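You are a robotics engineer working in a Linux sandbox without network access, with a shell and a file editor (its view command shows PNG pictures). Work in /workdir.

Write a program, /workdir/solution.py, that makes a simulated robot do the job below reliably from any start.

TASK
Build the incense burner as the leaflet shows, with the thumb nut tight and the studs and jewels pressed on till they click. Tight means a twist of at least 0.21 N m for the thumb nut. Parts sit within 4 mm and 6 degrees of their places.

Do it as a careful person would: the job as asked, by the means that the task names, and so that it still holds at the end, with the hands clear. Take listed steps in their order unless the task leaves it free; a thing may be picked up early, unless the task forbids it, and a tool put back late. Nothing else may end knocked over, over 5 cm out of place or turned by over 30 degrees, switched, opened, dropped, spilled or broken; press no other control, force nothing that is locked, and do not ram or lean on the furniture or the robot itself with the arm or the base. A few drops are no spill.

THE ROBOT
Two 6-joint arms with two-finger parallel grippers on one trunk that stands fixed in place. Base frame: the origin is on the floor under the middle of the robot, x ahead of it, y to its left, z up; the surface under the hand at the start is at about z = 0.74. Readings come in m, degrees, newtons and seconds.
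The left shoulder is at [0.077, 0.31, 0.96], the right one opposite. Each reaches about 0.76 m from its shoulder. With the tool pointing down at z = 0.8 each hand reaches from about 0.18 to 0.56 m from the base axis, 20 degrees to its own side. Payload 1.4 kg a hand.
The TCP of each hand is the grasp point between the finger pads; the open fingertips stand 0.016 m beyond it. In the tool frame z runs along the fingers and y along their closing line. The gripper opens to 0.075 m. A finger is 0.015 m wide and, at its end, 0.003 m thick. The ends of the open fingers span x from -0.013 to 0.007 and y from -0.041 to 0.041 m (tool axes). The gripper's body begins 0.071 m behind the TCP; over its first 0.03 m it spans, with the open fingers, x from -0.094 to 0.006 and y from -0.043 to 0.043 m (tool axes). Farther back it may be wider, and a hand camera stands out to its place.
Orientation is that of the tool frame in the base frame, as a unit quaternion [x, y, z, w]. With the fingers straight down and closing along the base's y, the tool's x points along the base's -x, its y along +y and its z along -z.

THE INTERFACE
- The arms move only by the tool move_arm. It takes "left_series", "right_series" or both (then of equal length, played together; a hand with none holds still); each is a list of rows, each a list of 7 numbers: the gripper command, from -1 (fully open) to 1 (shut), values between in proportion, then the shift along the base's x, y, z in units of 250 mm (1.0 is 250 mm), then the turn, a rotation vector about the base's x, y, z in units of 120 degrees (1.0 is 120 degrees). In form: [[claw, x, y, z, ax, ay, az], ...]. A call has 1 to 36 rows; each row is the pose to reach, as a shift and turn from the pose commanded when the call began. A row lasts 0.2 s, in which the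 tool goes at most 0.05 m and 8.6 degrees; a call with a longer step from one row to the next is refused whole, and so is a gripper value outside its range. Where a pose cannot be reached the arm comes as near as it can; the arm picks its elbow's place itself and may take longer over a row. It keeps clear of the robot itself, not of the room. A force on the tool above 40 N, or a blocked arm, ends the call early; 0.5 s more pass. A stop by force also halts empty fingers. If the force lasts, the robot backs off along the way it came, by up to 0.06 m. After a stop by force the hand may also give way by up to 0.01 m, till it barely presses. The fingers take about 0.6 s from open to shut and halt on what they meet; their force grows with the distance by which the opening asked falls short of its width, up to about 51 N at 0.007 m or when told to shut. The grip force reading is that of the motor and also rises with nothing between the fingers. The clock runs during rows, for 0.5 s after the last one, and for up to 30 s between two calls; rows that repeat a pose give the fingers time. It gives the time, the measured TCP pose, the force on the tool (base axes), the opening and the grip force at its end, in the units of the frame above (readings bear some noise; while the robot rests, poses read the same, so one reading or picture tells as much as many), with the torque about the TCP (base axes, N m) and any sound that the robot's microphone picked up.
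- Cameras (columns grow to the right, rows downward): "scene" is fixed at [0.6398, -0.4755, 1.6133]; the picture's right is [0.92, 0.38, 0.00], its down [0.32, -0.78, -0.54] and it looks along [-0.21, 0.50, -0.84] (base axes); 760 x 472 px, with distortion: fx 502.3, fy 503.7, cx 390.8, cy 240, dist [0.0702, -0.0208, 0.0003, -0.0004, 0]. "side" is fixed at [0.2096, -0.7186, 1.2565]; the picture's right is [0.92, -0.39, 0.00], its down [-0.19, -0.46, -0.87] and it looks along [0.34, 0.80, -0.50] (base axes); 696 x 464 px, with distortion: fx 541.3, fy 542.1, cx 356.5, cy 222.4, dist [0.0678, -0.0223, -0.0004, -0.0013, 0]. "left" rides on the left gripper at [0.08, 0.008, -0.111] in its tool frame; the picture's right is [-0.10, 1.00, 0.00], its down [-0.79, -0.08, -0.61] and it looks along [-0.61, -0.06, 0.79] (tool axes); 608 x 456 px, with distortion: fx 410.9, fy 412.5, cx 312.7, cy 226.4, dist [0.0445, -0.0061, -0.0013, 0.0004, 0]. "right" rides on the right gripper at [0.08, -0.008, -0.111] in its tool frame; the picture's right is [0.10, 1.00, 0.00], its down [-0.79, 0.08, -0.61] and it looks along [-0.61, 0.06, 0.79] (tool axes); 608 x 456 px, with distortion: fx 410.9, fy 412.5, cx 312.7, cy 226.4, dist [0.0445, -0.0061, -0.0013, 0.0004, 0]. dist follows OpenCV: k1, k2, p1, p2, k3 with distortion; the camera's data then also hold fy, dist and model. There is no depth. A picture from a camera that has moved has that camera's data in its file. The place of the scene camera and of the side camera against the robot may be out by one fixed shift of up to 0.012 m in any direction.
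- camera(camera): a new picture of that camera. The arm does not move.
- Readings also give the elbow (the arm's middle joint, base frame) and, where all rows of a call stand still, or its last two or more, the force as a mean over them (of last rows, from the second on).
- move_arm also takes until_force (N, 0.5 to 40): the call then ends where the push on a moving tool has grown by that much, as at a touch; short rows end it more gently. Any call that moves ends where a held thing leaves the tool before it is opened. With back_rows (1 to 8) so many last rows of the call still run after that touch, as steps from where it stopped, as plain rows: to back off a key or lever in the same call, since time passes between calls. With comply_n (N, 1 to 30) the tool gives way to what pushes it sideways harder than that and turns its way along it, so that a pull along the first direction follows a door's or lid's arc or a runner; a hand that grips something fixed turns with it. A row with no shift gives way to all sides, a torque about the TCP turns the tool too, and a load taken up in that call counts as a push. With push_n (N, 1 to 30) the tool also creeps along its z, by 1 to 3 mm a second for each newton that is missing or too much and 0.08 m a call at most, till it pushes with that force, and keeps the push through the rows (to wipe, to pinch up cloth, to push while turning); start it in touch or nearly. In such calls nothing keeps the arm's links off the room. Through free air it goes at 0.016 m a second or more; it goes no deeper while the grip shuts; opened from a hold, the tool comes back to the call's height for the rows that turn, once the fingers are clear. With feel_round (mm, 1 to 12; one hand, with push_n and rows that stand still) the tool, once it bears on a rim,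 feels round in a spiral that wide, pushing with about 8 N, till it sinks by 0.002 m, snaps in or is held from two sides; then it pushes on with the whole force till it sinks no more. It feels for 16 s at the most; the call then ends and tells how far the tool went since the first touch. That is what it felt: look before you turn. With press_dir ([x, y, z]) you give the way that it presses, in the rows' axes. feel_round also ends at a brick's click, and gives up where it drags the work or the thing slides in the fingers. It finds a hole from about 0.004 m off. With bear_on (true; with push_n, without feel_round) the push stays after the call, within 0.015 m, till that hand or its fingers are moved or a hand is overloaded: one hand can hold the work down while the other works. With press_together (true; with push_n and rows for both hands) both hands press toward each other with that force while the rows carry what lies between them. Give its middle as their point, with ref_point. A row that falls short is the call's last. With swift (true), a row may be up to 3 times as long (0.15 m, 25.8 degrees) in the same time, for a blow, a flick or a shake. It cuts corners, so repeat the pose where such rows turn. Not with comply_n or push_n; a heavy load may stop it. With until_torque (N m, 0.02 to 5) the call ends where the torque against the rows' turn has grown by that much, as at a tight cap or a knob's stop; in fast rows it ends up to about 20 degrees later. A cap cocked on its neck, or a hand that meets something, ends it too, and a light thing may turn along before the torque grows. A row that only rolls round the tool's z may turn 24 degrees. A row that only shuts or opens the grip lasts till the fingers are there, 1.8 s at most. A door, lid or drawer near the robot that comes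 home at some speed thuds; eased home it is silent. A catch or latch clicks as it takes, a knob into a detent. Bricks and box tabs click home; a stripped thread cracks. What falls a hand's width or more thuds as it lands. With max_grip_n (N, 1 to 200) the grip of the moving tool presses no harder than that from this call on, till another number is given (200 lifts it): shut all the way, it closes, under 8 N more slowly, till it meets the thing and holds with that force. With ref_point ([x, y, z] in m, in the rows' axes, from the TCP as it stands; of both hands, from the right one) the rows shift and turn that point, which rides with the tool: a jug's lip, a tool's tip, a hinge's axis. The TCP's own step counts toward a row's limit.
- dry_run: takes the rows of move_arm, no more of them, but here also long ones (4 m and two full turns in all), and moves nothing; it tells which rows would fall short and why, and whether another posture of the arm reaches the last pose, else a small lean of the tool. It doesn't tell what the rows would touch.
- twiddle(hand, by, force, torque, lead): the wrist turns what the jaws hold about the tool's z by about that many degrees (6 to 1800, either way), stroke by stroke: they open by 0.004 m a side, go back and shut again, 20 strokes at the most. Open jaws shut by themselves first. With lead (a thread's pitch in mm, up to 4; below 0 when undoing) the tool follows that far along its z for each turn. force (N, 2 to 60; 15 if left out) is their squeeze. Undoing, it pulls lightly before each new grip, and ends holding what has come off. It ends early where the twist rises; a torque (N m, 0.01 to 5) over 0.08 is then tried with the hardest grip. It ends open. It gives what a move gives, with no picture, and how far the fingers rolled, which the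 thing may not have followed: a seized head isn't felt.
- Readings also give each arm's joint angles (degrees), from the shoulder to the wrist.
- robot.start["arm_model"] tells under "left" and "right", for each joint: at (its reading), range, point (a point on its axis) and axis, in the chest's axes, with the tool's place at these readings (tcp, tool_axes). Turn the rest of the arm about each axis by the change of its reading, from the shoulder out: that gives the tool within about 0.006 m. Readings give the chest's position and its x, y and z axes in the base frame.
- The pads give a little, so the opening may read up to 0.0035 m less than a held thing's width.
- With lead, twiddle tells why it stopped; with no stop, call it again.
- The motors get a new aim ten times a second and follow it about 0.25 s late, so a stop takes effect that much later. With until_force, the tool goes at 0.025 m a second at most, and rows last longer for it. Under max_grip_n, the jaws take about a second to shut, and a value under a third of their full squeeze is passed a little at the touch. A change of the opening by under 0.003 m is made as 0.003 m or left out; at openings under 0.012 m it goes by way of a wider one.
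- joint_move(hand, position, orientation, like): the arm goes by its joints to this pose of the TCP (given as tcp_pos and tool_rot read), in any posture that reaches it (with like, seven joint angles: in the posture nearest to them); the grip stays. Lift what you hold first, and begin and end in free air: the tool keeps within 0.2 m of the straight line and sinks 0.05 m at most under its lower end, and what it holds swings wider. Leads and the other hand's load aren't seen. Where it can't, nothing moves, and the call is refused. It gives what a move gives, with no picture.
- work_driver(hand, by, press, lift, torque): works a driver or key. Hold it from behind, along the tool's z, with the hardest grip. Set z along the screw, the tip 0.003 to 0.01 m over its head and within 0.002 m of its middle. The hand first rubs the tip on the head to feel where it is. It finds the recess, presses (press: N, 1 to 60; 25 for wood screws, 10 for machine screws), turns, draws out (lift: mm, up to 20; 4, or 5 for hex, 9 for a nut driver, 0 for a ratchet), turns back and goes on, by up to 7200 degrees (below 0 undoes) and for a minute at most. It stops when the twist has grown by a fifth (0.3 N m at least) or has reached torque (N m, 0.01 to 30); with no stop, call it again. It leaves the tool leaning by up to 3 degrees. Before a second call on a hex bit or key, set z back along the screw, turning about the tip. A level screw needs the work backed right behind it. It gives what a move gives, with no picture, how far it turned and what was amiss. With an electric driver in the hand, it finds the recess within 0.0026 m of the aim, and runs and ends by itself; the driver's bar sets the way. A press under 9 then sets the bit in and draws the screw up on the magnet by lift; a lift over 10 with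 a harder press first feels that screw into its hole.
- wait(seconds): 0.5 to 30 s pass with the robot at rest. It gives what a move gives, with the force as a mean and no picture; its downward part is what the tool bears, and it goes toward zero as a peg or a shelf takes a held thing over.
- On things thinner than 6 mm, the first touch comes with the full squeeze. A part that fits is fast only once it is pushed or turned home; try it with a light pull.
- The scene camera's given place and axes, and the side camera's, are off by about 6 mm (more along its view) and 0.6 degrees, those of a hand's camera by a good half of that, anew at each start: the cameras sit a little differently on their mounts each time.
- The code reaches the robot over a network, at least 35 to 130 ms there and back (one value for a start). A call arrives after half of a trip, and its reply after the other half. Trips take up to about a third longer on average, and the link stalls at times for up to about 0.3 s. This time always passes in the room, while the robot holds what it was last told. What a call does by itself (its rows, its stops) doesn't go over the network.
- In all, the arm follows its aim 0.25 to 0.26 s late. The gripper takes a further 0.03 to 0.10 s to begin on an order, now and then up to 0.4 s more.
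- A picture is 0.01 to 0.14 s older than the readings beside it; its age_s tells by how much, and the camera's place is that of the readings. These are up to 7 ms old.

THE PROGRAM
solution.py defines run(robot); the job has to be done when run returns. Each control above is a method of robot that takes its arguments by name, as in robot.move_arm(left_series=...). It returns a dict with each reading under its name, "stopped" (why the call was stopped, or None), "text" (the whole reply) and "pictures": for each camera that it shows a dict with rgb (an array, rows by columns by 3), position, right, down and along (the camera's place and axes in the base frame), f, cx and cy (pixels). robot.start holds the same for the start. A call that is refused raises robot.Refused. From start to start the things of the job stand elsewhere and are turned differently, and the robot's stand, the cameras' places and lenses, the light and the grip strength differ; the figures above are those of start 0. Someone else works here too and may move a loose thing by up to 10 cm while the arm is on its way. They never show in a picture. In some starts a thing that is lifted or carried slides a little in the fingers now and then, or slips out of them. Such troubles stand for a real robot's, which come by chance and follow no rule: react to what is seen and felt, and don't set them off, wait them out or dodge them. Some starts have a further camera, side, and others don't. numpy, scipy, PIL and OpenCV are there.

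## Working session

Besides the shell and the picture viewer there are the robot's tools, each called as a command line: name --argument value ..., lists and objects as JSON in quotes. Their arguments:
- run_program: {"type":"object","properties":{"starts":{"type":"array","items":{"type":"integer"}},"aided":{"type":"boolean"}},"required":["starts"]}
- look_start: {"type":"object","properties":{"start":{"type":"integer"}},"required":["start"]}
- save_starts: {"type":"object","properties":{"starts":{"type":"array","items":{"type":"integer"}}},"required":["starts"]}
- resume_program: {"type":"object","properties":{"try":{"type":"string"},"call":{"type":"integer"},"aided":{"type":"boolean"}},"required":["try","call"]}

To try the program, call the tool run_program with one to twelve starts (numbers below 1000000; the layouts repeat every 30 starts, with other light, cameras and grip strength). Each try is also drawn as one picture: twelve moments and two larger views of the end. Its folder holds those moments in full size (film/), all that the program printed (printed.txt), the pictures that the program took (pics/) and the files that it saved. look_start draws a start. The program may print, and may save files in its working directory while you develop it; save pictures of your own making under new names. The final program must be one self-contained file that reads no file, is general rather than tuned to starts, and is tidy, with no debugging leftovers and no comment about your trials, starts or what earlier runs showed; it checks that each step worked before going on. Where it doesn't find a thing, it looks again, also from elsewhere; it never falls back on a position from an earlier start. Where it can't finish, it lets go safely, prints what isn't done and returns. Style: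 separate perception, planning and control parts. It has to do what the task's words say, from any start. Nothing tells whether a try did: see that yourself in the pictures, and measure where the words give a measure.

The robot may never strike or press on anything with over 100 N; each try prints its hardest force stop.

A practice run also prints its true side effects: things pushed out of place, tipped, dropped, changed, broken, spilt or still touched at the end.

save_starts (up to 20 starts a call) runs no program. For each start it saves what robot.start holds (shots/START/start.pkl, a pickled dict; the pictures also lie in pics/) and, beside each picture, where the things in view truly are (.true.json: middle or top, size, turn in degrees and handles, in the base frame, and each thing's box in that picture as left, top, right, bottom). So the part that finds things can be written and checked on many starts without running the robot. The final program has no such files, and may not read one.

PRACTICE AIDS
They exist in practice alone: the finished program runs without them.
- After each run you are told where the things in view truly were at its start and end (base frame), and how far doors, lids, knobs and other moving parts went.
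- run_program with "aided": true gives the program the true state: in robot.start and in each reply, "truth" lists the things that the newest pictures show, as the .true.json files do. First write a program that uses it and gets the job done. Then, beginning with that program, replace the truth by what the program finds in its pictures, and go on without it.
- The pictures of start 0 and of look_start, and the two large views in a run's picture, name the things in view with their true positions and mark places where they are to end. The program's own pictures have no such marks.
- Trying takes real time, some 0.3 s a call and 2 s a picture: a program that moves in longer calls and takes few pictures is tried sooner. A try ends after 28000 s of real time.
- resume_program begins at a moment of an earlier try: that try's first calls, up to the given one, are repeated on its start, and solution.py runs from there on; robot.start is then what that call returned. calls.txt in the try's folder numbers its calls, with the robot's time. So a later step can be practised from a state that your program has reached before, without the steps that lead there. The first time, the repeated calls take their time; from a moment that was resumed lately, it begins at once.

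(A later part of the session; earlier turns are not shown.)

```bash
cd /workdir && cat src/l_skills.py
```

```text
# =============================================================================
# Control: looking, picking, passing and laying down
# =============================================================================

# Postures of the left arm from which its camera sees its half of the table; the right arm's are their mirror images.
SURVEY_POSTURES = np.array([(-10, -15, 118, 77, 0, 0), (-23, -7, 111, 60, 0, 52), (0, 11, 92, 77, 0, 0),
                            (3, 23, 76, 66, 0, -27), (7, 2, 103, 60, 0, -53), (-8, 20, 81, 79, 0, -83),
                            (-36, 2, 102, 75, 0, -81)], float)


class Load:
    """What a hand holds, how, and at which reading of its gap."""

    def __init__(self, thing, grasp, gap):
        self.thing, self.gap, self.planned = thing, gap, grasp
        self.tries = self.stalls = 0

    @property
    def grasp(self):
        grasp = self.planned.spun(np.eye(4))
        grasp.tool = inverse(self.thing.local)
        return grasp


class Skills:
    def __init__(self, robot):
        self.world = World()
        self.arms = Arms(robot, self.world)
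        self.planner = Planner(self.world, Room(self.world))
        self.loads = {}
        self.ways_out = {}  # for a hand that is at work: the way it came, where from, and with what gap
        self.lost_at, self.foot_astray = np.array([0.4, 0.0, TABLE_Z]), False

    def free_sides(self):
        return [side for side in SIDES if side not in self.loads]

    def go(self, side, joints):
        route = plan_route(self.planner.obstacles(side, other_joints=None), joints)
        if route is None:
            raise Setback(f'there is no clear way for the {side} arm')
        self.arms.follow(side, route)

    def go_to(self, side, pose):
        self.go(side, self.arms.joints_for(side, pose))

    def park(self, side):
        if joint_distance(self.world.hands[side].joints, PARKED) > 0.04:
            self.go(side, PARKED)

    def come_to(self, side, tool, lift, gap):
        """Goes to where the straight way to a pose begins."""
        self.go_to(side, moved(tool, lift))
        self.ways_out[side] = unit(lift), moved(tool, lift), gap

    def back_off(self, side):
        arms, hand, (away, start, gap) = self.arms, self.world.hands[side], self.ways_out[side]
        if arms.push[side].any():
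            arms.bear(side, np.zeros(3))
        if side not in self.loads and arms.gap_asked[side] != gap:
            arms.relax(side)
            arms.set_gap(side, gap)
        height = (start - hand.pose)[:3, 3] @ away
        if height > 5 * MM:
            straight = moved(hand.pose, away * height)
            joints = arms.joints_for(side, start if hand.joints_for(straight) is None else straight)
            arms.glide(side, tool_pose(side, joints), 2 + int(height / 0.015))
        del self.ways_out[side]

    def survey(self):
        world, arms = self.world, self.arms
        shots = {name: arms.picture(name, data) for name, data in arms.robot.start['pictures'].items()}
        for side in SIDES:
            first = shots.pop(side)
            arms.gap_asked[side] = 35 * MM
            arms.follow(side, [PARKED])
            second = arms.picture(side)
            world.add_camera(first, find_mount([(p, p.finger_gap) for p in (first, second)], first.mount))
            arms.set_gap(side, 5 * MM)
        for name, picture in shots.items():
            world.add_camera(picture)
        self.scan('scene')
        for side, sign in SIDES.items():
            for posture in SURVEY_POSTURES:
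                arms.follow(side, [posture * [sign, 1, 1, 1, sign, sign]])
                self.scan(side)
            arms.follow(side, [PARKED])
        if not world.named('foot'):
            self.search('foot')
        world.foot = world.named('foot')[0]

    def scan(self, name):
        picture = self.arms.picture(name)
        self.world.detect(picture)
        self.world.map_table(picture)
        self.planner.room = Room(self.world)
        return picture

    def view(self, point):
        """Brings a free hand's camera near a point; gives that hand, or None."""
        option = self.planner.viewpoint(point, self.free_sides())
        if not option:
            return None
        self.park(OTHER[option.side])
        self.arms.gap_asked[option.side] = FULL_GAP
        self.go_to(option.side, option.tool)
        return option.side

    def search(self, name, seats=()):
        """Looks from where something was last lost outward, until a part of this kind shows on the table or a seat."""
        world = self.world
        points = [p for p in world.cells[6::14, 4::18].reshape(-1, 3) if self.planner.room.holds(p[0] - 0.05, p[1], -0.1)]
        points.sort(key=lambda p: norm(p - self.lost_at))
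        for point in [self.lost_at] + [seat.pose[:3, 3] for seat in seats] + points:
            side = self.view(point)
            picture = side and self.scan(side)
            if any(world.is_loose(thing) and thing.evidence > 2 for thing in world.named(name)):
                return
            if picture and seats and world.track_foot(picture) and any(world.shows_on(picture, seat) for seat in seats):
                return
        raise Setback(f'no further {name} is to be seen')

    def inspect(self, side, thing):
        """Makes sure that a part which was let go on the work is there, if need be from other sides."""
        for attempt in range(3):
            if side is not None and self.world.track(self.confirm_foot(side), thing):
                return
            self.planner.unrest += attempt
            side = self.view(thing.middle) if attempt < 2 else None
        self.world.fallen.add(thing.name)
        self.lose(thing)
        raise Setback(f'the {thing.name} is not on its seat')

    def look(self, side, *things):
        picture = self.arms.picture(side)
        return [self.world.track(picture, thing) for thing in things]

    def lose(self, thing):
        self.lost_at = np.append(thing.middle[:2], TABLE_Z)
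        if thing is self.world.foot:
            self.world.lay(thing, thing.pose, 5, 5)
            self.foot_astray = True
        else:
            for each in self.world.riders(thing):
                self.world.forget(each)

    def has_slipped(self, side):
        gap = self.loads[side].gap
        return abs(self.world.hands[side].gap - gap) > min(0.6 * gap, 5 * MM)

    def book_slip(self, side):
        thing = self.loads.pop(side).thing
        self.world.fallen.add(thing.name)
        self.lose(thing)

    def find_foot(self):
        """Looks for the foot from above with each hand in turn, and with the fixed cameras."""
        world = self.world
        for side, turn in itertools.product(SIDES, (0, 25, -25)):
            self.park(OTHER[side])
            if side not in self.loads:
                self.arms.gap_asked[side] = 5 * MM if turn else FULL_GAP
            toward = np.clip(heading(world.foot.middle - arm_base(side)), -50, 50)
            self.go(side, PARKED + [toward, 0, 0, 0, 0, turn])
            if any(world.find_foot(self.arms.picture(name)) for name in [side] + world.fixed_cameras()):
                self.foot_astray = False
                return
        raise Setback('the foot is not to be seen')

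    def confirm_foot(self, side):
        """Makes sure that the foot is where it should be, as far as this hand's camera or a fixed one can tell."""
        world, picture, overviews = self.world, self.arms.picture(side), []
        if world.track_foot(picture):
            return picture
        for overview in map(self.arms.picture, world.fixed_cameras()):
            if world.track_foot(overview):
                if side in self.loads and self.loads[side].thing.shape.size > 50 * MM:
                    world.track(overview, self.loads[side].thing)
                return picture
            overviews.append(overview)
        if not any(map(world.find_foot, overviews)):
            glimpse = world.fit(picture, world.foot)
            if glimpse is None or glimpse.count < 40:
                return picture
            self.foot_astray = True
        raise Setback('the foot is not where it was')

    def confirm(self, side, thing):
        """Makes sure that a thing is where it should be; if not, books what the picture shows instead."""
        world = self.world
        if thing is world.foot:
            return self.confirm_foot(side)
        picture = self.arms.picture(side)
        if world.is_loose(thing):
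            world.track(picture, world.foot)
        if world.track(picture, thing):
            return picture
        if world.is_loose(thing):
            self.lose(thing)
            world.detect(picture)
        raise Setback(f'the {thing.name} is not where it was')

    def close_on(self, side, thing, grasp, lift):
        """Brings the open fingers round a thing and shuts them; if the gap is wrong, once more higher or lower."""
        world, arms, hand, away = self.world, self.arms, self.world.hands[side], unit(lift)
        loose = world.is_loose(thing)
        arms.gap_asked[side] = grasp.opened(14 * MM)
        self.come_to(side, thing.pose @ grasp.tool, lift, arms.gap_asked[side])
        picture = self.confirm(side, thing)
        if loose and is_tilted(thing.pose) and world.lies_otherwise(picture, thing):
            raise Setback(f'the {thing.name} lies another way round')
        if loose and not self.planner.can_take(thing, side, grasp):
            raise Setback(f'the {thing.name} cannot be taken as planned')
        arms.nudge(side, moved(thing.pose @ grasp.tool, away * 10 * MM))
        self.confirm(side, thing)
        arms.settle(side, moved(thing.pose @ grasp.tool, away * 10 * MM), away, 3 * MM, 8 * MM)
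        for _ in range(2):
            arms.settle(side, thing.pose @ grasp.tool, away, 1.8 * MM, 1 * MM)
            if norm((thing.pose @ grasp.tool - hand.pose)[:3, 3]) > 5 * MM:
                break
            arms.set_gap(side, FULL_GAP if grasp.inside else 0.0)
            excess = hand.gap - grasp.width
            if abs(excess) < 4 * MM and hand.gap > 1.2 * MM:
                return
            if not loose or grasp.inside:
                break
            self.open_up(side)
            thing.local = moved(thing.local, UP * math.copysign(2.5 * MM, excess))
        if loose:
            world.lay(thing, thing.pose, 4, 20)
        self.foot_astray |= thing is world.foot
        raise Setback(f'the {thing.name} is not in the fingers')

    def take(self, side, thing, grasp, lift):
        hand = self.world.hands[side]
        self.close_on(side, thing, grasp, lift)
        self.world.seize(thing, hand, grasp.tool)
        self.loads[side] = Load(thing, grasp, hand.gap)

    def pick(self, side, thing, grasp):
        self.park(OTHER[side])
        self.take(side, thing, grasp, along_pads(thing.pose @ grasp.tool, UP) * pick_rise(thing))
        self.look(side, thing)
        way_out, down = self.ways_out[side], self.world.hands[side].pose
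        self.back_off(side)
        if not self.world.holds(self.arms.picture(side), thing):
            self.ways_out[side] = way_out
            self.book_slip(side)
            self.arms.nudge(side, down)
            raise Setback(f'the {thing.name} has not come along')

    def press(self, side, thing, seat):
        """Presses a part ever harder until it clicks, and then opens the fingers while they still bear on it."""
        arms = self.arms
        with contextlib.suppress(Setback):
            for force in np.linspace(14, seat.force, 5):
                if thing not in self.world.clicked:
                    arms.bear(side, seat.push(force), moved(arms.aim[side], -seat.away * MM))
        self.world.touched(side)
        arms.bear(side, seat.push(4))
        if thing in self.world.clicked:
            self.open_up(side)

    def open_up(self, side):
        self.arms.set_gap(side, self.ways_out[side][2])

    def let_go(self, side, onto):
        self.world.belief.attach(self.loads.pop(side).thing, onto)

    def pass_over(self, side, meeting):
        load, taker = self.loads[side], OTHER[side]
        thing = load.thing
        self.go_to(side, meeting.giving)
        self.look(side, thing)
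        load.tries += 1
        self.take(taker, thing, meeting.grasp, thing.pose[:3, :3] @ meeting.grasp.away * HOVER)
        away = thing.pose[:3, :3] @ load.planned.away
        self.ways_out[side] = away, moved(self.world.hands[side].pose, away * HOVER), load.planned.opened(6 * MM)
        del self.loads[side], self.ways_out[taker]
        self.back_off(side)
        self.look(taker, thing)
        self.park(side)

    def lay_down(self, side, setting):
        load = self.loads[side]
        self.park(OTHER[side])
        self.come_to(side, setting.tool, setting.lift, load.grasp.opened(10 * MM))
        goal = setting.tool @ load.thing.local
        for height in (4 * MM, -3 * MM, -3 * MM):
            if (load.thing.pose - goal)[2, 3] > 1.5 * MM:
                self.look(side, load.thing)
                self.arms.nudge(side, moved(goal @ load.grasp.tool, UP * height))
        if (load.thing.pose - goal)[2, 3] > (4 + 2 * load.stalls) * MM:
            load.stalls += 1
            raise Setback(f'the {load.thing.name} does not get down to the table')
        self.let_go(side, None)
        self.world.lay(load.thing, load.thing.pose, 3, 3)
        self.back_off(side)
        self.confirm(side, load.thing)

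    def recover(self):
        """After a setback: books what has slipped out of the fingers, and brings the hands into free air."""
        for side, load in list(self.loads.items()):
            if load.thing in self.world.clicked:
                self.let_go(side, self.world.foot)
            elif self.has_slipped(side):
                self.book_slip(side)
        for side in list(self.ways_out):
            self.back_off(side)
        if self.foot_astray:
            self.find_foot()
```

```bash
cd /workdir && cat src/m_fitting.py
```

```text
# =============================================================================
# Control: fitting a part on its seat
# =============================================================================


class Fitting:
    """Sets a held part on its seat: aims by eye, feels for the way in, and lowers it."""

    ATTEMPTS = 7
    TRIES_PER_GRIP = 1
    AIM = 0.6 * MM
    rest_height = 0.0

    def __init__(self, skills, side, seat, setting):
        self.skills, self.side, self.seat, self.setting = skills, side, seat, setting
        self.world, self.arms = skills.world, skills.arms
        self.load = skills.loads[side]
        self.thing = self.load.thing

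    def tool_at(self, height, beside=(0, 0)):
        return self.seat.pose @ shift(*beside, height) @ self.setting.spin @ self.load.grasp.tool

    @property
    def height(self):
        return self.seat.error(self.thing)[2]

    def look(self):
        return self.world.track(self.skills.confirm_foot(self.side), self.thing)

    def hover(self, above_gate, tolerance, beside=(0, 0)):
        self.arms.settle(self.side, self.tool_at(self.seat.gate + above_gate, beside), self.seat.away, tolerance, 1.8 * MM)

    def sink(self, depth):
        self.arms.glide(self.side, moved(self.arms.aim[self.side], -self.seat.away * depth), 4)
        self.world.touched(self.side)

    def touch_down(self):
        self.sink(9 * MM)

    def bear_down(self):
        self.sink(9 * MM)

    def lift_off(self):
        self.sink(-18 * MM)

    def rub(self, width, rows=24):
        """Swings the aim across the seat's axis, ever wider and in ever new directions."""
        aim, first = self.arms.aim[self.side], self.skills.planner.random.uniform(0, 360)
        swings = [(self.seat.pose @ turn_z(first + 17 * row))[:3, 0] * width * (0.4 + 0.6 * row / rows)
                  * math.sin(row * math.pi / 2) for row in range(1, rows + 1)]
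        self.arms.send(self.side, [moved(aim, swing) for swing in swings])

    def bears_on_gate(self):
        """Books that the part rests beside its way in, which tells how deep it lies in the fingers."""
        self.world.doubt_hold(self.thing)
        self.world.rests_at(self.thing, self.seat.base, self.seat.local @ shift(z=self.seat.gate))

    def is_in(self):
        return self.height < self.seat.gate - min(5 * MM, 0.3 * self.seat.gate)

    def enter(self):
        """Tries where the way in is seen, and then round about that place."""
        for attempt in range(self.ATTEMPTS):
            self.hover(5 * MM, 2.5 * MM)
            self.look()
            self.hover(3 * MM, self.AIM, turn_z(144 * attempt)[:2, 0] * 1.3 * MM * (attempt > 1))
            self.touch_down()
            if not self.is_in():
                self.rub((4 + attempt % 3) * MM)
            self.bear_down()
            self.look()
            if self.is_in():
                return
            self.bears_on_gate()
            self.lift_off()
        raise Setback(f'the {self.thing.name} does not find its way in')

    def drive_home(self):
        if self.height > 12 * MM:
            self.arms.nudge(self.side, self.tool_at(6 * MM))
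            self.world.touched(self.side)
            self.look()
        for attempt in range(4):
            if self.height > 0.8 * MM:
                self.arms.nudge(self.side, self.tool_at(-3 * MM))
                self.world.touched(self.side)
                self.look()
            if self.height < (2.5 + attempt) * MM:
                return
            self.rub(4 * MM, 12)
        raise Setback(f'the {self.thing.name} does not go down')

    def book_rest(self):
        """Takes the part to have dropped square onto its seat from where it was let go."""
        seat, thing = self.seat, self.thing
        error = seat.error(thing)
        x, y = np.clip(error[:2], -seat.play, seat.play)
        rest = thing.shape.alike(seat.local @ shift(x, y, self.rest_height) @ turn_z(math.degrees(error[5])), thing.local)
        across = min(0.7 * seat.play / MM, 2.2)
        sigmas = spread([across, across, 0.4 + 0.25 * self.rest_height / MM], [0.4, 0.4, 2.5])
        self.world.belief.reset(thing, seat.base, rest, np.diag(sigmas ** 2))

    def run(self):
        self.skills.park(OTHER[self.side])
        self.skills.come_to(self.side, self.setting.tool, self.setting.lift, self.load.grasp.opened(8 * MM))
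        self.look()
        self.load.tries += 1
        self.enter()
        self.drive_home()
        self.skills.let_go(self.side, self.seat.base)
        self.book_rest()
        self.world.touched(self.side)
        self.skills.back_off(self.side)
        self.skills.inspect(self.side, self.thing)


class Placing(Fitting):
    """For parts that lie loose in their seats: centres them by eye just over it, and lets go without pressing."""

    def enter(self):
        self.hover(5 * MM, 2 * MM)
        self.look()

    def drive_home(self):
        for _ in range(3):
            self.arms.settle(self.side, self.tool_at(2 * MM), UP, self.AIM, 1.2 * MM)
            self.look()
            if self.height < 4 * MM and norm(self.seat.error(self.thing)[:2]) < 1.2 * MM:
                self.skills.open_up(self.side)
                return
        self.world.touched(self.side)
        raise Setback(f'the {self.thing.name} does not get to the middle of its seat')


class FineFitting(Fitting):
    """For small parts, which are brought down with a measured push."""

    LEAST_DEPTH = 1.7 * MM

    @property
    def aside(self):
        return norm(self.seat.error(self.thing)[:2])

    def bear(self, force, rise=0.0):
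        self.arms.bear(self.side, self.seat.push(force), moved(self.arms.aim[self.side], self.seat.away * rise))
        self.world.touched(self.side)

    def touch_down(self):
        self.sink(8 * MM)
        self.bear(3, 4 * MM)

    def bear_down(self):
        self.bear(7, -2 * MM)

    def lift_off(self):
        self.bear(0)
        self.sink(-9 * MM)

    def is_in(self):
        return -3 * MM < self.height < self.seat.gate - self.LEAST_DEPTH and self.aside < 5.5 * MM

    def bears_on_gate(self):
        if self.aside < 8.5 * MM and abs(self.height - self.seat.gate) < 5 * MM:
            super().bears_on_gate()

    def feel_depth(self):
        """Touches down beside the way in, to learn how deep the part lies in the fingers."""
        self.hover(3 * MM, 1.2 * MM, (0, -5.5 * MM))
        self.touch_down()
        self.look()
        self.bears_on_gate()
        self.lift_off()


class PressFitting(FineFitting):
    """Presses a part on till it clicks."""

    def is_in(self):
        return self.thing in self.world.clicked or super().is_in()

    def drive_home(self):
        """A part that has not clicked, or has slipped out of the fingers, may still stand part way on."""
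        entered = self.height
        self.skills.press(self.side, self.thing, self.seat)
        if self.thing in self.world.clicked:
            return
        if self.skills.has_slipped(self.side):
            self.rest_height = max(0.0, entered)
        elif self.look() and self.is_in() and self.aside < 2.5 * MM:
            self.rest_height = max(0.0, self.height)
        else:
            raise Setback(f'the {self.thing.name} has missed its seat')


class JewelFitting(PressFitting):
    """A jewel's bore drops well over its peg; one that is only a little lower hangs on the peg's edge."""

    LEAST_DEPTH = 3.1 * MM


class StudFitting(PressFitting):
    """A stud has come through two hands, so its place in the fingers is less sure, and a new grip is dear."""

    TRIES_PER_GRIP = 3

    def enter(self):
        self.feel_depth()
        super().enter()


class ScrewFitting(FineFitting):
    """Sets the thumb nut on the rod and turns it until the thread has it."""

    LEAST_DEPTH = 3.7 * MM
    rest_height = 5.5 * MM

    def enter(self):
        self.arms.turn(self.side, self.seat.pose, Tightening.HALF_STROKE)
        self.setting.spin = SHAPES['nut'].alike(np.eye(4), inverse(self.seat.pose) @ self.thing.pose)
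        self.look()
        self.feel_depth()
        super().enter()

    def drive_home(self):
        with contextlib.suppress(Setback):
            self.arms.turn(self.side, self.seat.pose, -2 * Tightening.HALF_STROKE)
        self.bear(0)


class Reworking:
    """Takes hold of a part that sits on the work already."""

    def __init__(self, skills, thing, seat):
        self.skills, self.world, self.arms, self.thing, self.seat = skills, skills.world, skills.arms, thing, seat
        planner = skills.planner
        self.station = cheapest(
            planner.station(planner.obstacles(side, [thing]), seat, grasp, 10 * MM).then(grasp.cost, side=side, grasp=grasp)
            for side in SIDES for grasp in GRASPS[thing.name] if grasp.seats)
        if not self.station:
            raise Setback(f'no hand reaches the {thing.name}')
        self.side, self.grasp = self.station.side, self.station.grasp
        self.hand = self.world.hands[self.side]
        skills.park(OTHER[self.side])

    @property
    def hold(self):
        spin = self.thing.shape.alike(np.eye(4), inverse(self.thing.pose) @ self.seat.pose @ self.station.spin)
        return self.side, self.thing, self.grasp.spun(spin), self.station.lift


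class Lifting(Reworking):
    """Takes a part that sits amiss off its seat again."""

    def run(self):
        self.skills.take(*self.hold)
        self.skills.back_off(self.side)


class Pressing(Reworking):
    """Presses home a stud or a jewel that has not clicked, or has come undone again."""

    def run(self):
        skills, sinking = self.skills, np.append(self.seat.local[:3, 2] * self.seat.error(self.thing)[2], np.zeros(3))
        skills.inspect(self.side, self.thing)
        skills.park(OTHER[self.side])
        skills.close_on(*self.hold)
        skills.press(self.side, self.thing, self.seat)
        self.world.belief.loosen(self.thing, np.outer(sinking, sinking) / 4)
        skills.back_off(self.side)


class Twisting(Reworking):
    """Turns a part that sits on the rod, bearing on it so that the foot does not turn along."""

    def bear(self, force):
        self.arms.bear(self.side, self.seat.push(force))

    def turn(self, angle, **options):
        self.arms.turn(self.side, self.seat.pose, angle, **options)

    def look(self):
        self.world.touched(self.side)
        for thing in self.world.landmarks():
            self.world.belief.loosen(thing, sliding(0, 2.5))
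        return self.skills.confirm_foot(self.side)


class Tightening(Twisting):
    """Runs the thumb nut down stroke by stroke, and tightens it."""

    HALF_STROKE = 90
    STROKES = 22
    TOUCHING_TWIST, FINAL_TWIST = 0.12, 0.44
    LIGHT_PUSH = 6.0

    @property
    def twist(self):
        return self.arms.reply[f'{self.side}_wrist_torque'][2]

    def grip(self):
        """Winds the open hand back and takes hold of the nut."""
        nut = self.thing
        self.turn(self.HALF_STROKE + self.hand.joints[5])
        self.world.belief.loosen(nut, np.diag(spread([0, 0, 0.6], 0) ** 2))
        self.world.track(self.look(), nut)
        upright = self.seat.pose @ shift(z=self.seat.error(nut)[2])
        tool = nut.shape.alike(upright, self.hand.pose @ inverse(self.grasp.tool)) @ self.grasp.tool
        self.arms.settle(self.side, tool, UP, 1.5 * MM, 1.8 * MM)
        self.arms.set_gap(self.side, 0.0)
        if abs(self.hand.gap - self.grasp.width) > 4 * MM:
            raise Setback('the nut is not in the fingers')

    def quick_stroke(self):
        """Tells whether the nut has met the washer."""
        self.bear(self.LIGHT_PUSH)
        try:
            self.turn(-2 * self.HALF_STROKE, until_torque=self.TOUCHING_TWIST)
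        except Setback:
            return True
        self.bear(0)
        return False

    def firm_stroke(self):
        """Turns on in small steps; tells whether the twist has come up to the final one."""
        self.bear(self.seat.force)
        turned = 0.0
        while self.twist < self.FINAL_TWIST and turned < 2 * self.HALF_STROKE:
            step = 3.5 if self.twist > 0.18 else 6.5
            self.turn(-step)
            turned += step
        tight = self.twist >= self.FINAL_TWIST
        self.turn(5)
        self.bear(0)
        return tight

    def run(self):
        arms, side, opened = self.arms, self.side, self.grasp.opened(12 * MM)
        arms.gap_asked[side] = opened
        self.skills.come_to(side, self.station.tool, self.station.lift, opened)
        stages = [self.quick_stroke, self.firm_stroke]
        for _ in range(self.STROKES):
            self.grip()
            if stages[0]():
                del stages[0]
            arms.set_gap(side, opened)
            if not stages:
                self.look()
                self.skills.back_off(side)
                self.look()
                return
        raise Setback('the nut does not get tight')


class Squaring(Twisting):
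    """Turns the capital, which the nut drags round within its play, back into line with the foot."""

    NEAR_ENOUGH = 1.5

    @property
    def askew(self):
        return math.degrees(self.seat.error(self.thing)[5])

    def run(self):
        self.look()
        self.skills.close_on(*self.hold)
        self.bear(self.seat.force)
        self.look()
        step = 0.0
        for _ in range(8):
            if abs(self.askew) > self.NEAR_ENOUGH:
                step = -math.copysign(3, self.askew)
                self.turn(step)
                self.look()
        self.turn(-step)
        self.bear(0)
        self.skills.back_off(self.side)
        self.look()
```

```bash
cd /workdir && ls runs/035_start198 && ls dev && cat dev/hooks.py | head -120
```

```text
calls.txt
cp
film.png
fits.pkl
log.txt
moves.pkl
ov
printed.txt
shots.pkl
solution.py
ba0.py
base0.py
build.sh
cal0.pkl
cal1.pkl
campose.pkl
campose.py
col.pkl
colstat.py
dims.py
e1.py
e2.py
e3.py
e4.py
e5.py
ed.py
errdata.pkl
errfield.py
errfit.py
f_1_open.png
f_1_shut.png
f_3_open.png
f_3_shut.png
fingers.py
fitdims.py
footviews.pkl
footviews.py
ft.py
gate.py
grid.py
hooks.py
kin_check.py
lg.sh
load.py
m0.png
m1.png
m2.png
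m3.png
m4.png
mock.py
mock_extra.py
mont.py
montage.py
mounts.pkl
ortho.py
reach.py
sb.py
src_ctx3
src_ctx4
src_ctx5a
src_ctx6a
src_ctx7a
src_ctx8a
src_ctx9a
stats.py
survey_test.py
t1.py
t10.py
t11.py
t12.py
t13.py
t14.py
t15.py
t16.py
t17.py
t18.py
t19.py
t2.py
t20.py
t21.py
t22.py
t23.py
t24.py
t25.py
t3.py
t4.py
t5.py
t6.py
t7.py
t8.py
t9.py
ups.py
v.png
v.py
v0.png
v1.png
v2.png
v_capital.png
v_nut.png
v_stud.png
viewplan.py
world_006_start0.pkl
world_006_start1.pkl
world_006_start17.pkl
world_006_start21.pkl
world_006_start3.pkl
world_006_start44.pkl
world_006_start7.pkl
world_006_start9.pkl
x1.py
x2.py
x3.py
x4.py
x5.py
x6.py
x7.py
x8.py
xlib.py
z.py

# ---------------------------------------------------------------- dev hooks
import pickle,time,sys,traceback,io
np.set_printoptions(precision=1,suppress=True,linewidth=220)
_LOG=open('log.txt','w',buffering=1)
_S=dict(call=0,pic=0,moves=[])
def log(*a): print('[%d]'%_S['call'],*a,file=_LOG)
def say(*a): log('##',*a)
class _Robot:
    def __init__(s,r): s._r=r;s.start=r.start;s.Refused=r.Refused
    def __getattr__(s,n):
        f=getattr(s._r,n)
        def g(**k):
            r=f(**k);_S['call']+=1
            if n!='camera':
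                extra=[l for l in r['text'].split('\n') if l and 'allow' not in l and not l.startswith(('t:','left_','right_','chest','stops so'))]
                if extra or r['stopped']: log('   TEXT',n,r['stopped'],extra)
            if 't' in r: _S['t']=r['t']
            if 'truth' in r: _S['truth']=r['truth']
            return r
        return g
def _wrap(cls,name):
    def deco(f):
        old=getattr(cls,name);setattr(cls,name,lambda s,*a,**k:f(old,s,*a,**k))
    return deco
def mmdeg(t): return np.r_[t[:3]/MM,np.degrees(t[3:])]
@_wrap(Arms,'send')
def _(old,s,side,aims,*a,**k):
    a0,r0=s.aim[side],s.read[side]
    try: old(s,side,aims,*a,**k)
    finally: _S['moves'].append((side,a0,r0,aims[-1],s.read[side],len(aims),sys._getframe(2).f_code.co_name,s.reply[side+'_force']))
@_wrap(Arms,'nudge')
def _(old,s,side,pose,*a,**k):
    e0=mmdeg(twist_between(pose,s.world.hands[side].pose));old(s,side,pose,*a,**k)
    log('      nudge',side[0],e0[:3],'->',mmdeg(twist_between(pose,s.world.hands[side].pose)),'F',s.reply[side+'_force'])
@_wrap(Setback,'__init__')
def _(old,s,*a): old(s,*a);say('SETBACK',*a)
def _trace(cls,name,pre=None,post=None):
    @_wrap(cls,name)
    def _(old,s,*a,**k):
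        if pre: pre(s,*a,**k)
        r=old(s,*a,**k)
        if post: post(s,*a,**k)
        return r
def _at(tag): return lambda s,*a:log('   ',tag,s.thing.name,'AT',mmdeg(s.seat.error(s.thing))-[0,0,s.seat.gate/MM*(tag not in('home',)),0,0,0],'F',s.arms.reply[s.side+'_force'])
for _n in ('look','hover','sink','rub','bears_on_gate'): _trace(Fitting,_n,None,_at(_n))
def _tilt(g): return round(math.degrees(math.atan2(-g.tool[:3,0]@g.away,-g.tool[:3,2]@g.away)))
_trace(Fitting,'run',lambda s:say('fit',s.thing.name,s.side,'cost %.1f'%s.setting.cost,'tilt',_tilt(s.load.grasp),s.world.hands[s.side].joints_for(s.setting.tool).round()))
_trace(Fitting,'run',None,lambda s:say('DONE',s.thing.name,mmdeg(s.seat.error(s.thing)),'clicked'*(s.thing in s.world.clicked),'cpu %.0f'%time.process_time()))
_trace(Job,'move',lambda s,o,w:o and say('move',w,o.side,'cost %.1f'%o.cost,'tilt',_tilt(o.grasp),(o.thing.middle/MM).round(),'to',(o.seat.pose[:3,3]/MM).round()))
_trace(Job,'advance',lambda s,step,seats:checkpoint((s,),step.name))
_trace(Job,'rework',lambda s,k,seat:(checkpoint((s,),'rework'),say('refit',k.__name__,seat.name,mmdeg(seat.error(s.occupant(seat))))))
_trace(Job,'tighten',lambda s,seat:checkpoint((s,),'screw'))
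_trace(Job,'make_room',lambda s,t:say('search room for',t.name))
_trace(Arms,'turn',None,lambda s,side,ax,ang,**k: log('      turn %.0f'%ang,'torque',s.reply[side+'_wrist_torque'][2],'F',s.reply[side+'_force'],'roll %.0f'%s.world.hands[side].joints[5]))
_trace(Twisting,'look',None,lambda s:log('   foot',(s.world.foot.pose[:2,3]/MM).round(),'%.1f cap %.1f'%(heading(s.world.foot.pose[:3,0]),wrap(heading(s.world.named('capital')[0].local[:3,0]),90)),s.thing.name,mmdeg(s.seat.error(s.thing))))
_trace(Tightening,'run',lambda s:say('tighten',s.side),lambda s:say('TIGHT',mmdeg(s.seat.error(s.thing))))
_trace(Squaring,'run',lambda s:say('square',s.side,'%.1f'%s.askew),lambda s:say('SQUARED %.1f'%s.askew))
_trace(Skills,'pass_over',lambda s,side,m:say('pass cost %.1f'%m.cost,(m.giving[:3,3]/MM).round()))
_trace(Skills,'search',lambda s,n,*a:say('search',n))
_trace(Skills,'survey',None,lambda s:say('survey',[(t.name,round(float(t.evidence))) for t in s.world.things if t.evidence<8],s.world.missing()))
_trace(Arms,'bear',None,lambda s,side,f,*a:log('     lean',f,'F',s.reply[side+'_force']))
@_wrap(Arms,'set_gap')
def _(old,s,side,gap,**k):
    old(s,side,gap,**k);log('     gap',side[0],'%.1f -> %.1f'%(gap/MM,s.world.hands[side].gap/MM),s.reply[side+'_grasp_force'])
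@_wrap(Arms,'picture')
def _(old,s,*a,**k):
    p=old(s,*a,**k);p.call=_S['call'];_S.setdefault('shots',{})[p.call]={h:(v.joints,v.gap) for h,v in s.world.hands.items()};return p
def overlay(p,fit,name):
    pix=fit.outline.pixels;c=(pix.min(0)+pix.max(0))/2;r=max((pix.max(0)-pix.min(0)).max()/2+12,45)
    sc=160/r;M=np.array([[sc,0,160-c[0]*sc],[0,sc,160-c[1]*sc]])
    im=cv2.warpAffine((255*(np.clip(p.rgb[...,::-1],0,255)/255.)**.7).astype(np.uint8),M,(320,320),flags=cv2.INTER_CUBIC)
    for u,ok in zip(pix*sc+M[:,2],(np.abs(fit.misses)<1)&(fit.weights>.4)): cv2.circle(im,(int(u[0]*16),int(u[1]*16)),10,(0,255,0) if ok else (0,0,255),-1,cv2.LINE_AA,4)
    if p.name in SIDES: im=im[::-1,::-1].copy()
    cv2.putText(im,'%d %s %s %.2f s%.1f'%(p.call,p.name[0],name,fit.support,fit.surprise),(2,12),0,.45,(0,255,255),1)
    os.makedirs('ov',exist_ok=True);cv2.imwrite('ov/%04d_%s.jpg'%(p.call,name),im)
@_wrap(World,'fit')
def _(old,s,p,t,*a,**k):
    fit=old(s,p,t,*a,**k)
    if fit is None: log('    fit',p.name,t.name,None)
    else:
        pose=t.shape.alike(s.cameras[p.name].pose@fit.pose,t.pose)
        log('    fit',p.name,t.name,'n%d sup %.2f surprise %.1f'%(fit.count,fit.support,fit.surprise),mmdeg(twist_between(t.pose,pose)));overlay(p,fit,t.name)
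        if not a and fit.support>.4:
            C=inverse(s.cameras[p.name].pose);_S.setdefault('fits',[]).append((p.call,p.name,t.name,fit.pose,fit.support,p.mount,p.finger_gap,C@t.pose,isinstance(t.parent,Hand),[(o.name,C@o.pose) for o in s.things if o is not t and norm(o.middle-t.middle)<.2]))
    return fit
class _P(pickle.Pickler):
    def persistent_id(s,o):
        if isinstance(o,Shape): return ('shape',o.name)
        if isinstance(o,_Robot): return ('robot',0)
        if isinstance(o,type) and globals().get(o.__name__) is o: return ('class',o.__name__)
def checkpoint(obj,tag):
    os.makedirs('cp',exist_ok=True)
    with open('cp/%04d_%s_t%.1f.pkl'%(_S['call'],tag,_S.get('t',0)),'wb') as f: _P(f).dump((obj,_S['call']))
def restore(path,robot=None):
    class U(pickle.Unpickler):
        def persistent_load(s,i): return SHAPES[i[1]] if i[0]=='shape' else robot if i[0]=='robot' else globals()[i[1]]
    obj,_S['call']=U(open(path,'rb')).load();return obj
def run(robot):
    try: experiment(_Robot(robot))
    except Exception: log("## CRASH",*[l.strip()[:90] for l in traceback.format_exc().splitlines() if not any(x in l for x in ("old","lambda",", in _","~~","^^"))][-5:]);print("crashed")
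    log('cpu %.0f'%time.process_time());pickle.dump(_S['moves'],open('moves.pkl','wb'));pickle.dump(_S.get('shots'),open('shots.pkl','wb'));pickle.dump(_S.get('fits'),open('fits.pkl','wb'))

_trace(Skills,'lay_down',lambda s,side,st:say('lay',s.loads[side].thing.name,side,(st.tool[:3,3]/MM).round(),'lie %.0f'%angle_between((st.tool@s.loads[side].thing.local)[:3,2],UP)))
def _loud(name):
    @_wrap(Job,name)
    def _(old,s,*a):
        try: return old(s,*a)
        except Setback: raise
        except Exception:
            log("## CRASH",*[l.strip()[:90] for l in traceback.format_exc().splitlines() if not any(x in l for x in ("old","lambda",", in _","~~","^^"))][-9:]);raise
for _n in ('advance','rework','tighten'): _loud(_n)
```

```bash
cd /workdir && cat src/h_world.py
```

```text
def behind_balls(eye, points, balls):
    """Which points are hidden from the eye by any of the balls."""
    sight, centres = points - eye, balls[:, :3] - eye
    length = np.linalg.norm(sight, axis=1, keepdims=True)
    along = (sight / length) @ centres.T
    return (((centres ** 2).sum(1) - along ** 2 < balls[:, 3] ** 2) & (along > 0) & (along < length)).any(1)


def sliding(shift_mm, turn_deg):
    """Covariance of a thing that may slide and turn on a level support."""
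    return np.diag(spread([shift_mm, shift_mm, 0], [0, 0, turn_deg]) ** 2)


class World:
    """The arms, the cameras, the things and the table, as far as the pictures have shown them."""

    CELL = 0.01
    MODEL_ERROR = np.diag(spread(0.25, 0.15) ** 2)
    SIZE_ERROR = 0.03
    JOINT_PLAY = np.diag(np.radians([0.05, 0.03, 0.03, 0.08, 0.15, 0.15]) ** 2)
    JOINT_DRIFT = np.eye(6) * math.radians(0.12) ** 2
    LEAST_MERIT = 0.45

    def __init__(self):
        self.belief = Belief()
        self.hands = {side: Hand(side) for side in SIDES}
        for hand in self.hands.values():
            self.belief.add(hand.parent, np.diag(spread([8, 8, 3.5], 0.6) ** 2))
            self.belief.add(hand, np.diag(np.radians([0.3, 0.5, 0.5, 2.9, 1.7, 2.5]) ** 2))
        self.cameras, self.candidates, self.things = {}, [], []
        self.foot, self.fallen, self.clicked = None, set(), set()
        axes = [np.arange(low, high, self.CELL) for low, high in WORK_AREA.T]
        self.cells = np.stack(np.meshgrid(*axes, [TABLE_Z], indexing='ij'), -1)[:, :, 0]
        self.seen_bare = np.zeros(self.cells.shape[:2], int)

    def read_arm(self, side, joints, gap):
        hand = self.hands[side]
        travel = np.abs(joints - hand.joints).max()
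        hand.gap = gap
        hand.read(joints)
        self.belief.loosen(hand, min(1.0, travel / 0.3) * self.JOINT_PLAY + min(1.0, travel / 40) * self.JOINT_DRIFT)
        self.belief.loosen(hand.parent, min(1.0, travel / 40) * np.diag(spread(0.6, 0) ** 2))

    def touched(self, side):
        """Allows for what a touch on the work does to the arm's joints, the foot and the square parts on it."""
        self.belief.loosen(self.hands[side], 6 * self.JOINT_PLAY + self.JOINT_DRIFT)
        for thing in self.landmarks():
            self.belief.loosen(thing, sliding(0.7 if thing is self.foot else 0.25, 0.7))

    def hear(self, sound):
        """Books a click, or the pop with which it comes undone, for the stud or jewel that is nearest to a hand."""
        parts = [thing for thing in self.named('stud') + self.named('jewel')
                 if thing.parent is not None and (thing in self.clicked) == (sound == 'pop')]
        parts.sort(key=lambda thing: min(norm(thing.middle - hand.pose[:3, 3]) for hand in self.hands.values()))
        self.clicked ^= set(parts[:1])

    def add_camera(self, picture, mount=None):
        if mount is None:
            frame, sigmas = Frame(None, picture.nominal), spread(8, 0.6)
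        else:
            frame, sigmas = Frame(self.hands[picture.name], mount), spread(0.15, 0.03)
        self.cameras[picture.name] = self.belief.add(frame, np.diag(sigmas ** 2))

    def fixed_cameras(self):
        return sorted(set(self.cameras) - set(SIDES))

    def named(self, name):
        return [thing for thing in self.things if thing.name == name]

    def is_loose(self, thing):
        return thing.parent is None and thing is not self.foot

    def riders(self, frame):
        return [thing for thing in self.things if thing.rides_on(frame)]

    def landmarks(self):
        """The foot, and those parts on it that show how it stands."""
        return [thing for thing in self.riders(self.foot) if thing.shape.period]

    def missing(self):
        return [name for name, count in COUNTS.items() if len(self.named(name)) < count]

    def _other_arms(self, picture):
        return np.concatenate([hand.balls() for side, hand in self.hands.items() if side != picture.name])

    def _outline_source(self, picture, shape, others):
        """A function from a pose in the camera's frame to those edges of the shape that are in sight."""
        camera, balls = self.cameras[picture.name].pose, self._other_arms(picture) + [0, 0, 0, 1.2 * MM]
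        eye = camera[:3, 3]

        def outline_at(pose):
            model = shape.outline(inverse(pose)[:3, 3])
            points = apply(camera @ pose, model[0])
            seen = picture.shows(apply(pose, model[0])) & ~behind_balls(eye, points, balls)
            lifted = points + unit(eye - points) * 1.5 * MM
            for other in others:
                near = seen & behind_balls(eye, eye + 2 * (points - eye), np.append(other.middle, other.shape.size)[None])
                if near.any():
                    to_other = inverse(other.pose)
                    seen[near] = ~other.shape.hides(apply(to_other, eye), apply(to_other, lifted[near]))
            return [column[seen] for column in model]
        return outline_at

    def fit(self, picture, thing, slack=0.0):
        """Fits a thing's outline near its expected pose; `slack` is a covariance that widens the search."""
        self.belief.loosen(thing, slack)
        expected, covariance = self.belief.expect(thing, self.cameras[picture.name])
        self.belief.loosen(thing, -slack)
        if picture.shows(apply(expected, thing.shape.cloud)).sum() < 4:
            return None
        others = [other for other in self.things if other is not thing]
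        return fit_outline(picture, self._outline_source(picture, thing.shape, others), expected,
                           covariance + self.MODEL_ERROR)

    def accept(self, picture, thing, fit):
        """Takes a fit in. How large a held thing looks tells less about its distance than the grasp does."""
        doubt = np.append(fit.pose[:3, 3], np.zeros(3)) * self.SIZE_ERROR * isinstance(thing.parent, Hand)
        soften = np.linalg.inv(np.eye(6) + fit.information @ (self.MODEL_ERROR / 4 + np.outer(doubt, doubt)))
        pose = thing.shape.alike(fit.pose, inverse(self.cameras[picture.name].pose) @ thing.pose)
        self.belief.observe(thing, self.cameras[picture.name], pose, soften @ fit.information, soften @ fit.pull)

    def _upset(self, thing):
        """How a thing might have been displaced by chance: slid in the fingers, or pushed on its support."""
        if isinstance(thing.parent, Hand):
            slide = np.append(thing.parent.pose[2, :3] * [1, 0, 1] * max(3 * MM, thing.shape.size / 14), np.zeros(3))
            return np.outer(slide, slide) + self.slack(thing, spread([1, 0.3, 1], [2, 8, 2]))
        return lying_spread(thing.shape, thing.pose, 5, 6) if thing.parent is None else None

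    def track(self, picture, thing, least_count=0):
        """Updates a thing from a picture; tells whether enough of it was seen about where it should be."""
        fit, upset = self.fit(picture, thing), self._upset(thing)
        merit = fit.merit if fit else 0.0
        if merit < 0.7 and upset is not None:
            wider = self.fit(picture, thing, upset)
            if wider and wider.merit > max(merit, self.LEAST_MERIT - 0.05) + 0.09 + 3 / wider.count:
                fit, merit = wider, wider.merit
                self.belief.loosen(thing, upset)
        seen = merit > self.LEAST_MERIT and fit.count * (merit - self.LEAST_MERIT) > least_count
        if seen:
            self.accept(picture, thing, fit)
        return seen

    def recognise(self, picture, thing):
        """Tracks a large, well-attested part; where the search is wide, a few edges could be any part's."""
        _, covariance = self.belief.expect(thing, self.cameras[picture.name])
        wide = np.trace(covariance[:3, :3]) > (12 * MM) ** 2
        return thing.evidence > 5 and thing.shape.size > 0.03 and self.track(picture, thing, 18 * wide)

    def holds(self, picture, thing):
        """Tracks a held thing; false only where the picture plainly shows that it is not in the fingers."""
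        if self.track(picture, thing):
            return True
        fit = self.fit(picture, thing, self._upset(thing))
        return fit is not None and fit.merit > 0.3

    def track_foot(self, picture):
        return any([self.track(picture, thing) for thing in self.landmarks()])

    def rests_at(self, thing, base, plane):
        """Takes in that a thing's origin lies in the xy plane of a pose on another thing."""
        self.belief.observe(thing, base, plane, np.pad(np.outer(plane[:3, 2], plane[:3, 2]), (0, 3)) / (0.2 * MM) ** 2)

    def table_view(self, picture):
        camera = self.cameras[picture.name].pose
        blocked = np.zeros((picture.height, picture.width), np.uint8)
        for *centre, radius in carried(inverse(camera), self._other_arms(picture)):
            if centre[2] > 0.6 * norm(centre):
                pixel = picture.project(np.array(centre))
                cv2.circle(blocked, (int(pixel[0]), int(pixel[1])), int(picture.focal[0] * radius / centre[2] + 3), 1, -1)
        return TableView(picture, camera, blocked > 0)

    def tilts(self, name):
        return USUAL_TILTS.get(name, (0,)) + (FALLEN_TILTS.get(name, ()) if name in self.fallen else ())

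    def _examine(self, picture, view, shape, proposed, through):
        """Fits a proposal's outline, that of a tilted part in its likeliest lies; gives the score and the fit."""
        camera, best = self.cameras[picture.name], (0.0, None)
        lies = view.likely_lies(shape, self.tilts(shape.name), through) if is_tilted(proposed) else [(1, proposed, through)]
        for rating, rest, ray in lies:
            trial = Thing(shape, moved(rest, view.places(shape, rest, ray)))
            self.belief.add(trial, lying_spread(shape, rest, 100, 15 if shape.size < 0.02 else 7))
            pose, covariance = self.belief.expect(trial, camera)
            self.belief.remove(trial)
            information = np.linalg.inv(covariance + self.MODEL_ERROR)
            information[:3, :3] += (np.eye(3) - np.outer(ray, ray)) / (shape.radius / 9 + 1 * MM) ** 2
            others = [other for other in self.things if norm(other.middle - trial.middle) > 0.8 * other.shape.size + 0.01]
            fit = fit_outline(picture, self._outline_source(picture, shape, others), pose, np.linalg.inv(information), 2)
            best = max(best, (view.score(shape, fit) * rating ** 2, fit), key=lambda entry: entry[0])
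        return best

    def lies_otherwise(self, picture, thing):
        """Whether a near picture shows a tilted part turned otherwise than was thought; if so, that is booked."""
        view, shape = self.table_view(picture), thing.shape
        ray = unit(apply(inverse(view.camera) @ thing.pose, shape.bulk.mean(0)))
        score, fit = self._examine(picture, view, shape, thing.pose, ray)
        least = max(self.LEAST_MERIT, 1.25 * view.score(shape, self.fit(picture, thing)))
        turned = score > least and angle_between((view.camera @ fit.pose)[:3, 2], thing.pose[:3, 2]) > 20
        if turned:
            self.lay(thing, view.camera @ fit.pose, 10, 20)
            self.accept(picture, thing, fit)
        return turned

    def _enter(self, picture, shape, score, fit):
        """Books a recognised part, as a known one if one lies there."""
        camera = self.cameras[picture.name]
        pose, look = camera.pose @ fit.pose, picture.focal[0] * shape.radius / norm(fit.pose[:3, 3])
        for thing in self.candidates:
            if thing.shape is shape and self.is_loose(thing):
                expected, covariance = self.belief.expect(thing, camera)
                away = twist_between(expected, shape.alike(fit.pose, expected))
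                if norm(away[:3]) < 3 * math.sqrt(np.trace(covariance[:3, :3])) + shape.radius + 5 * MM:
                    break
        else:
            thing = self.belief.add(Thing(shape, pose), lying_spread(shape, pose, 50, 20))
            self.candidates.append(thing)
            away, covariance = np.zeros(6), 0
        agrees = away @ np.linalg.solve(covariance + np.diag(spread(1.5, 2) ** 2), away) < 25
        if not thing.evidence or (not agrees and look > 0.7 * thing.closest_look):
            self.lay(thing, pose, 50, 20)
            agrees = True
        if agrees:
            self.accept(picture, thing, fit)
        thing.evidence += score ** 3 * min(look, 25)
        thing.closest_look = max(thing.closest_look, look)

    def lay(self, thing, pose, shift_mm, turn_deg):
        """Takes a thing to lie on the table, in the resting pose that is nearest to `pose`."""
        shape, tilt = thing.shape, angle_between(pose[:3, 2], UP)
        tilt = min(USUAL_TILTS.get(shape.name, (0,)) + FALLEN_TILTS.get(shape.name, ()), key=lambda t: abs(t - tilt))
        rest = resting(shape, tilt, heading(pose[:3, 0] if tilt in (0, 180) else pose[:3, 2]))
        rest = shape.alike(moved(rest, apply(pose, shape.centre) * [1, 1, 0]), pose)
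        self.belief.reset(thing, None, rest, lying_spread(shape, rest, shift_mm, turn_deg))

    def seize(self, thing, hand, tool):
        """Takes a thing to be held: the pads centre it and square it up. `tool` is the grasp in its frame."""
        self.belief.attach(thing, hand)
        pad = shift(*PAD)
        squared = np.array([0, 1, 0, 1, 0, 1])
        error = twist_between(pad, thing.local @ tool @ pad) * squared
        pose = pad @ inverse(twisted(pad, error)) @ thing.local
        self.belief.loosen(thing, self.slack(thing, spread([0.4, 5, 0.4], [6, 1.2, 6])))
        to_pad = lever(PAD - thing.local[:3, 3])
        self.belief.observe(thing, hand, pose, to_pad.T @ np.diag(squared / spread(0.2, 1) ** 2) @ to_pad)

    def doubt_hold(self, thing):
        """Allows for a held thing lying nearer to its hand's camera, or farther from it, than was thought."""
        sight = np.append(unit((thing.local - self.cameras[thing.parent.side].local)[:3, 3]), np.zeros(3))
        give = self.slack(thing, spread([0.6, 0.1, 0.6], [0.5, 1.5, 0.5]))
        self.belief.loosen(thing, np.outer(sight, sight) * (2 * MM) ** 2 + give)

    @staticmethod
    def slack(thing, sigmas):
        """Covariance of a held thing that may shift and turn about the pads."""
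        from_pad = lever(thing.local[:3, 3] - PAD)
        return from_pad @ np.diag(sigmas ** 2) @ from_pad.T

    def _choose_things(self):
        """Keeps the best-attested candidates that neither overlap nor exceed the kit's counts."""
        self.things = []
        for thing in sorted(self.candidates, key=lambda t: (self.is_loose(t), -t.evidence)):
            overlaps = self.is_loose(thing) and any(
                other.parent is None and norm((other.middle - thing.middle)[:2])
                < 0.7 * (min(other.shape.high[:2]) + min(thing.shape.high[:2])) for other in self.things)
            if not overlaps and len(self.named(thing.name)) < COUNTS[thing.name]:
                self.things.append(thing)

    def forget(self, thing):
        self.candidates.remove(thing)
        self.belief.remove(thing)
        self._choose_things()

    def drop_vanished(self, view):
        """Forgets loose things in whose place the picture shows bare table."""
        for thing in list(filter(self.is_loose, self.candidates)):
            _, covariance = self.belief.expect(thing, self.cameras[view.picture.name])
            certain = np.trace(covariance[:3, :3]) < (0.7 * thing.shape.radius) ** 2
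            if certain and view.bare((apply(thing.pose, thing.shape.cloud) * 3 + thing.middle) / 4).mean() > 0.9:
                self.forget(thing)

    def detect(self, picture):
        """Finds the parts that lie on the table; a kind that has fallen may lie any way up."""
        known = [thing for thing in self.things if not self.is_loose(thing) or self.recognise(picture, thing)]
        view, camera = self.table_view(picture), self.cameras[picture.name]
        unexplained = view.open.copy()
        for thing in known:
            if apply(inverse(view.camera), thing.middle)[2] > thing.shape.size:
                view.cover(thing.shape, thing.pose)
        proposals = [(shape, rest, ray) for name, shape in SHAPES.items() for tilt in self.tilts(name)
                     for rest, ray in view.proposals(shape, tilt, COUNTS[name] + 2)
                     if sum(not self.is_loose(t) for t in self.named(name)) < COUNTS[name]]
        while proposals:
            poses = [moved(rest, view.places(shape, rest, ray)) for shape, rest, ray in proposals]
            colours = np.array([view.colour_score(p[0], pose) for p, pose in zip(proposals, poses)])
            first = np.argmax((colours > 0.35) * (colours + 4 * np.array([p[0].radius for p in proposals])))
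            if colours[first] <= 0.35:
                break
            shape, _, ray = proposals[first]
            cone = 0.7 * shape.radius / norm(poses[first][:3, 3] - view.camera[:3, 3])
            rivals = [i for i, p in enumerate(proposals) if norm(p[2] - ray) < cone and colours[i] > 0.72 * colours[first]]
            (score, fit), shape = max(((self._examine(picture, view, *proposals[i]), proposals[i][0]) for i in rivals),
                                      key=lambda entry: entry[0][0])
            proposals = [p for i, p in enumerate(proposals) if i not in rivals and colours[i] > 0.2]
            if score > self.LEAST_MERIT:
                view.cover(shape, view.camera @ fit.pose)
                self._enter(picture, shape, score, fit)
                self._choose_things()
                view.camera = camera.pose
        view.open = unexplained
        self.drop_vanished(view)

    def shows_on(self, picture, seat):
        """Whether a picture shows a part on a seat that was thought empty; if so, that is booked."""
        thing = Thing(SHAPES[seat.name], seat.local)
        thing.parent = seat.base
        self.candidates.append(self.belief.add(thing, np.diag(spread(1, [0.5, 0.5, 2]) ** 2)))
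        fit = self.fit(picture, thing)
        if fit and fit.count > 50 and fit.merit > 0.57:
            self.accept(picture, thing, fit)
            self._choose_things()
        else:
            self.forget(thing)
        return thing in self.things

    def find_foot(self, picture):
        """Looks round its last place for the foot, which may bear parts by now; tells whether it was found."""
        foot, view, last = self.foot, self.table_view(picture), self.foot.pose
        found = []
        for rest, ray in view.proposals(foot.shape, 0, 3):
            foot.local = foot.shape.alike(moved(rest, view.places(foot.shape, rest, ray)), last)
            fit = self.fit(picture, foot, sliding(10, 7)) if norm((foot.pose - last)[:3, 3]) < 0.2 else None
            if fit and fit.merit > 0.55 and fit.count > 100 and view.colour_score(foot.shape, view.camera @ fit.pose) > 0.3:
                found.append((fit, foot.pose))
        foot.local = last
        if found:
            fit, pose = max(found, key=lambda entry: entry[0].merit)
            self.lay(foot, pose, 12, 7)
            self.accept(picture, foot, fit)
        return bool(found)

    def map_table(self, picture):
        self.seen_bare += self.table_view(picture).bare(self.cells)

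    def table_top(self):
        """Which cells were seen bare or with a part on them."""
        top = self.seen_bare > 0
        for thing in self.things:
            top |= (np.linalg.norm(self.cells[..., :2] - thing.middle[:2], axis=-1) < thing.shape.radius) & (thing.evidence > 4)
        return top
```

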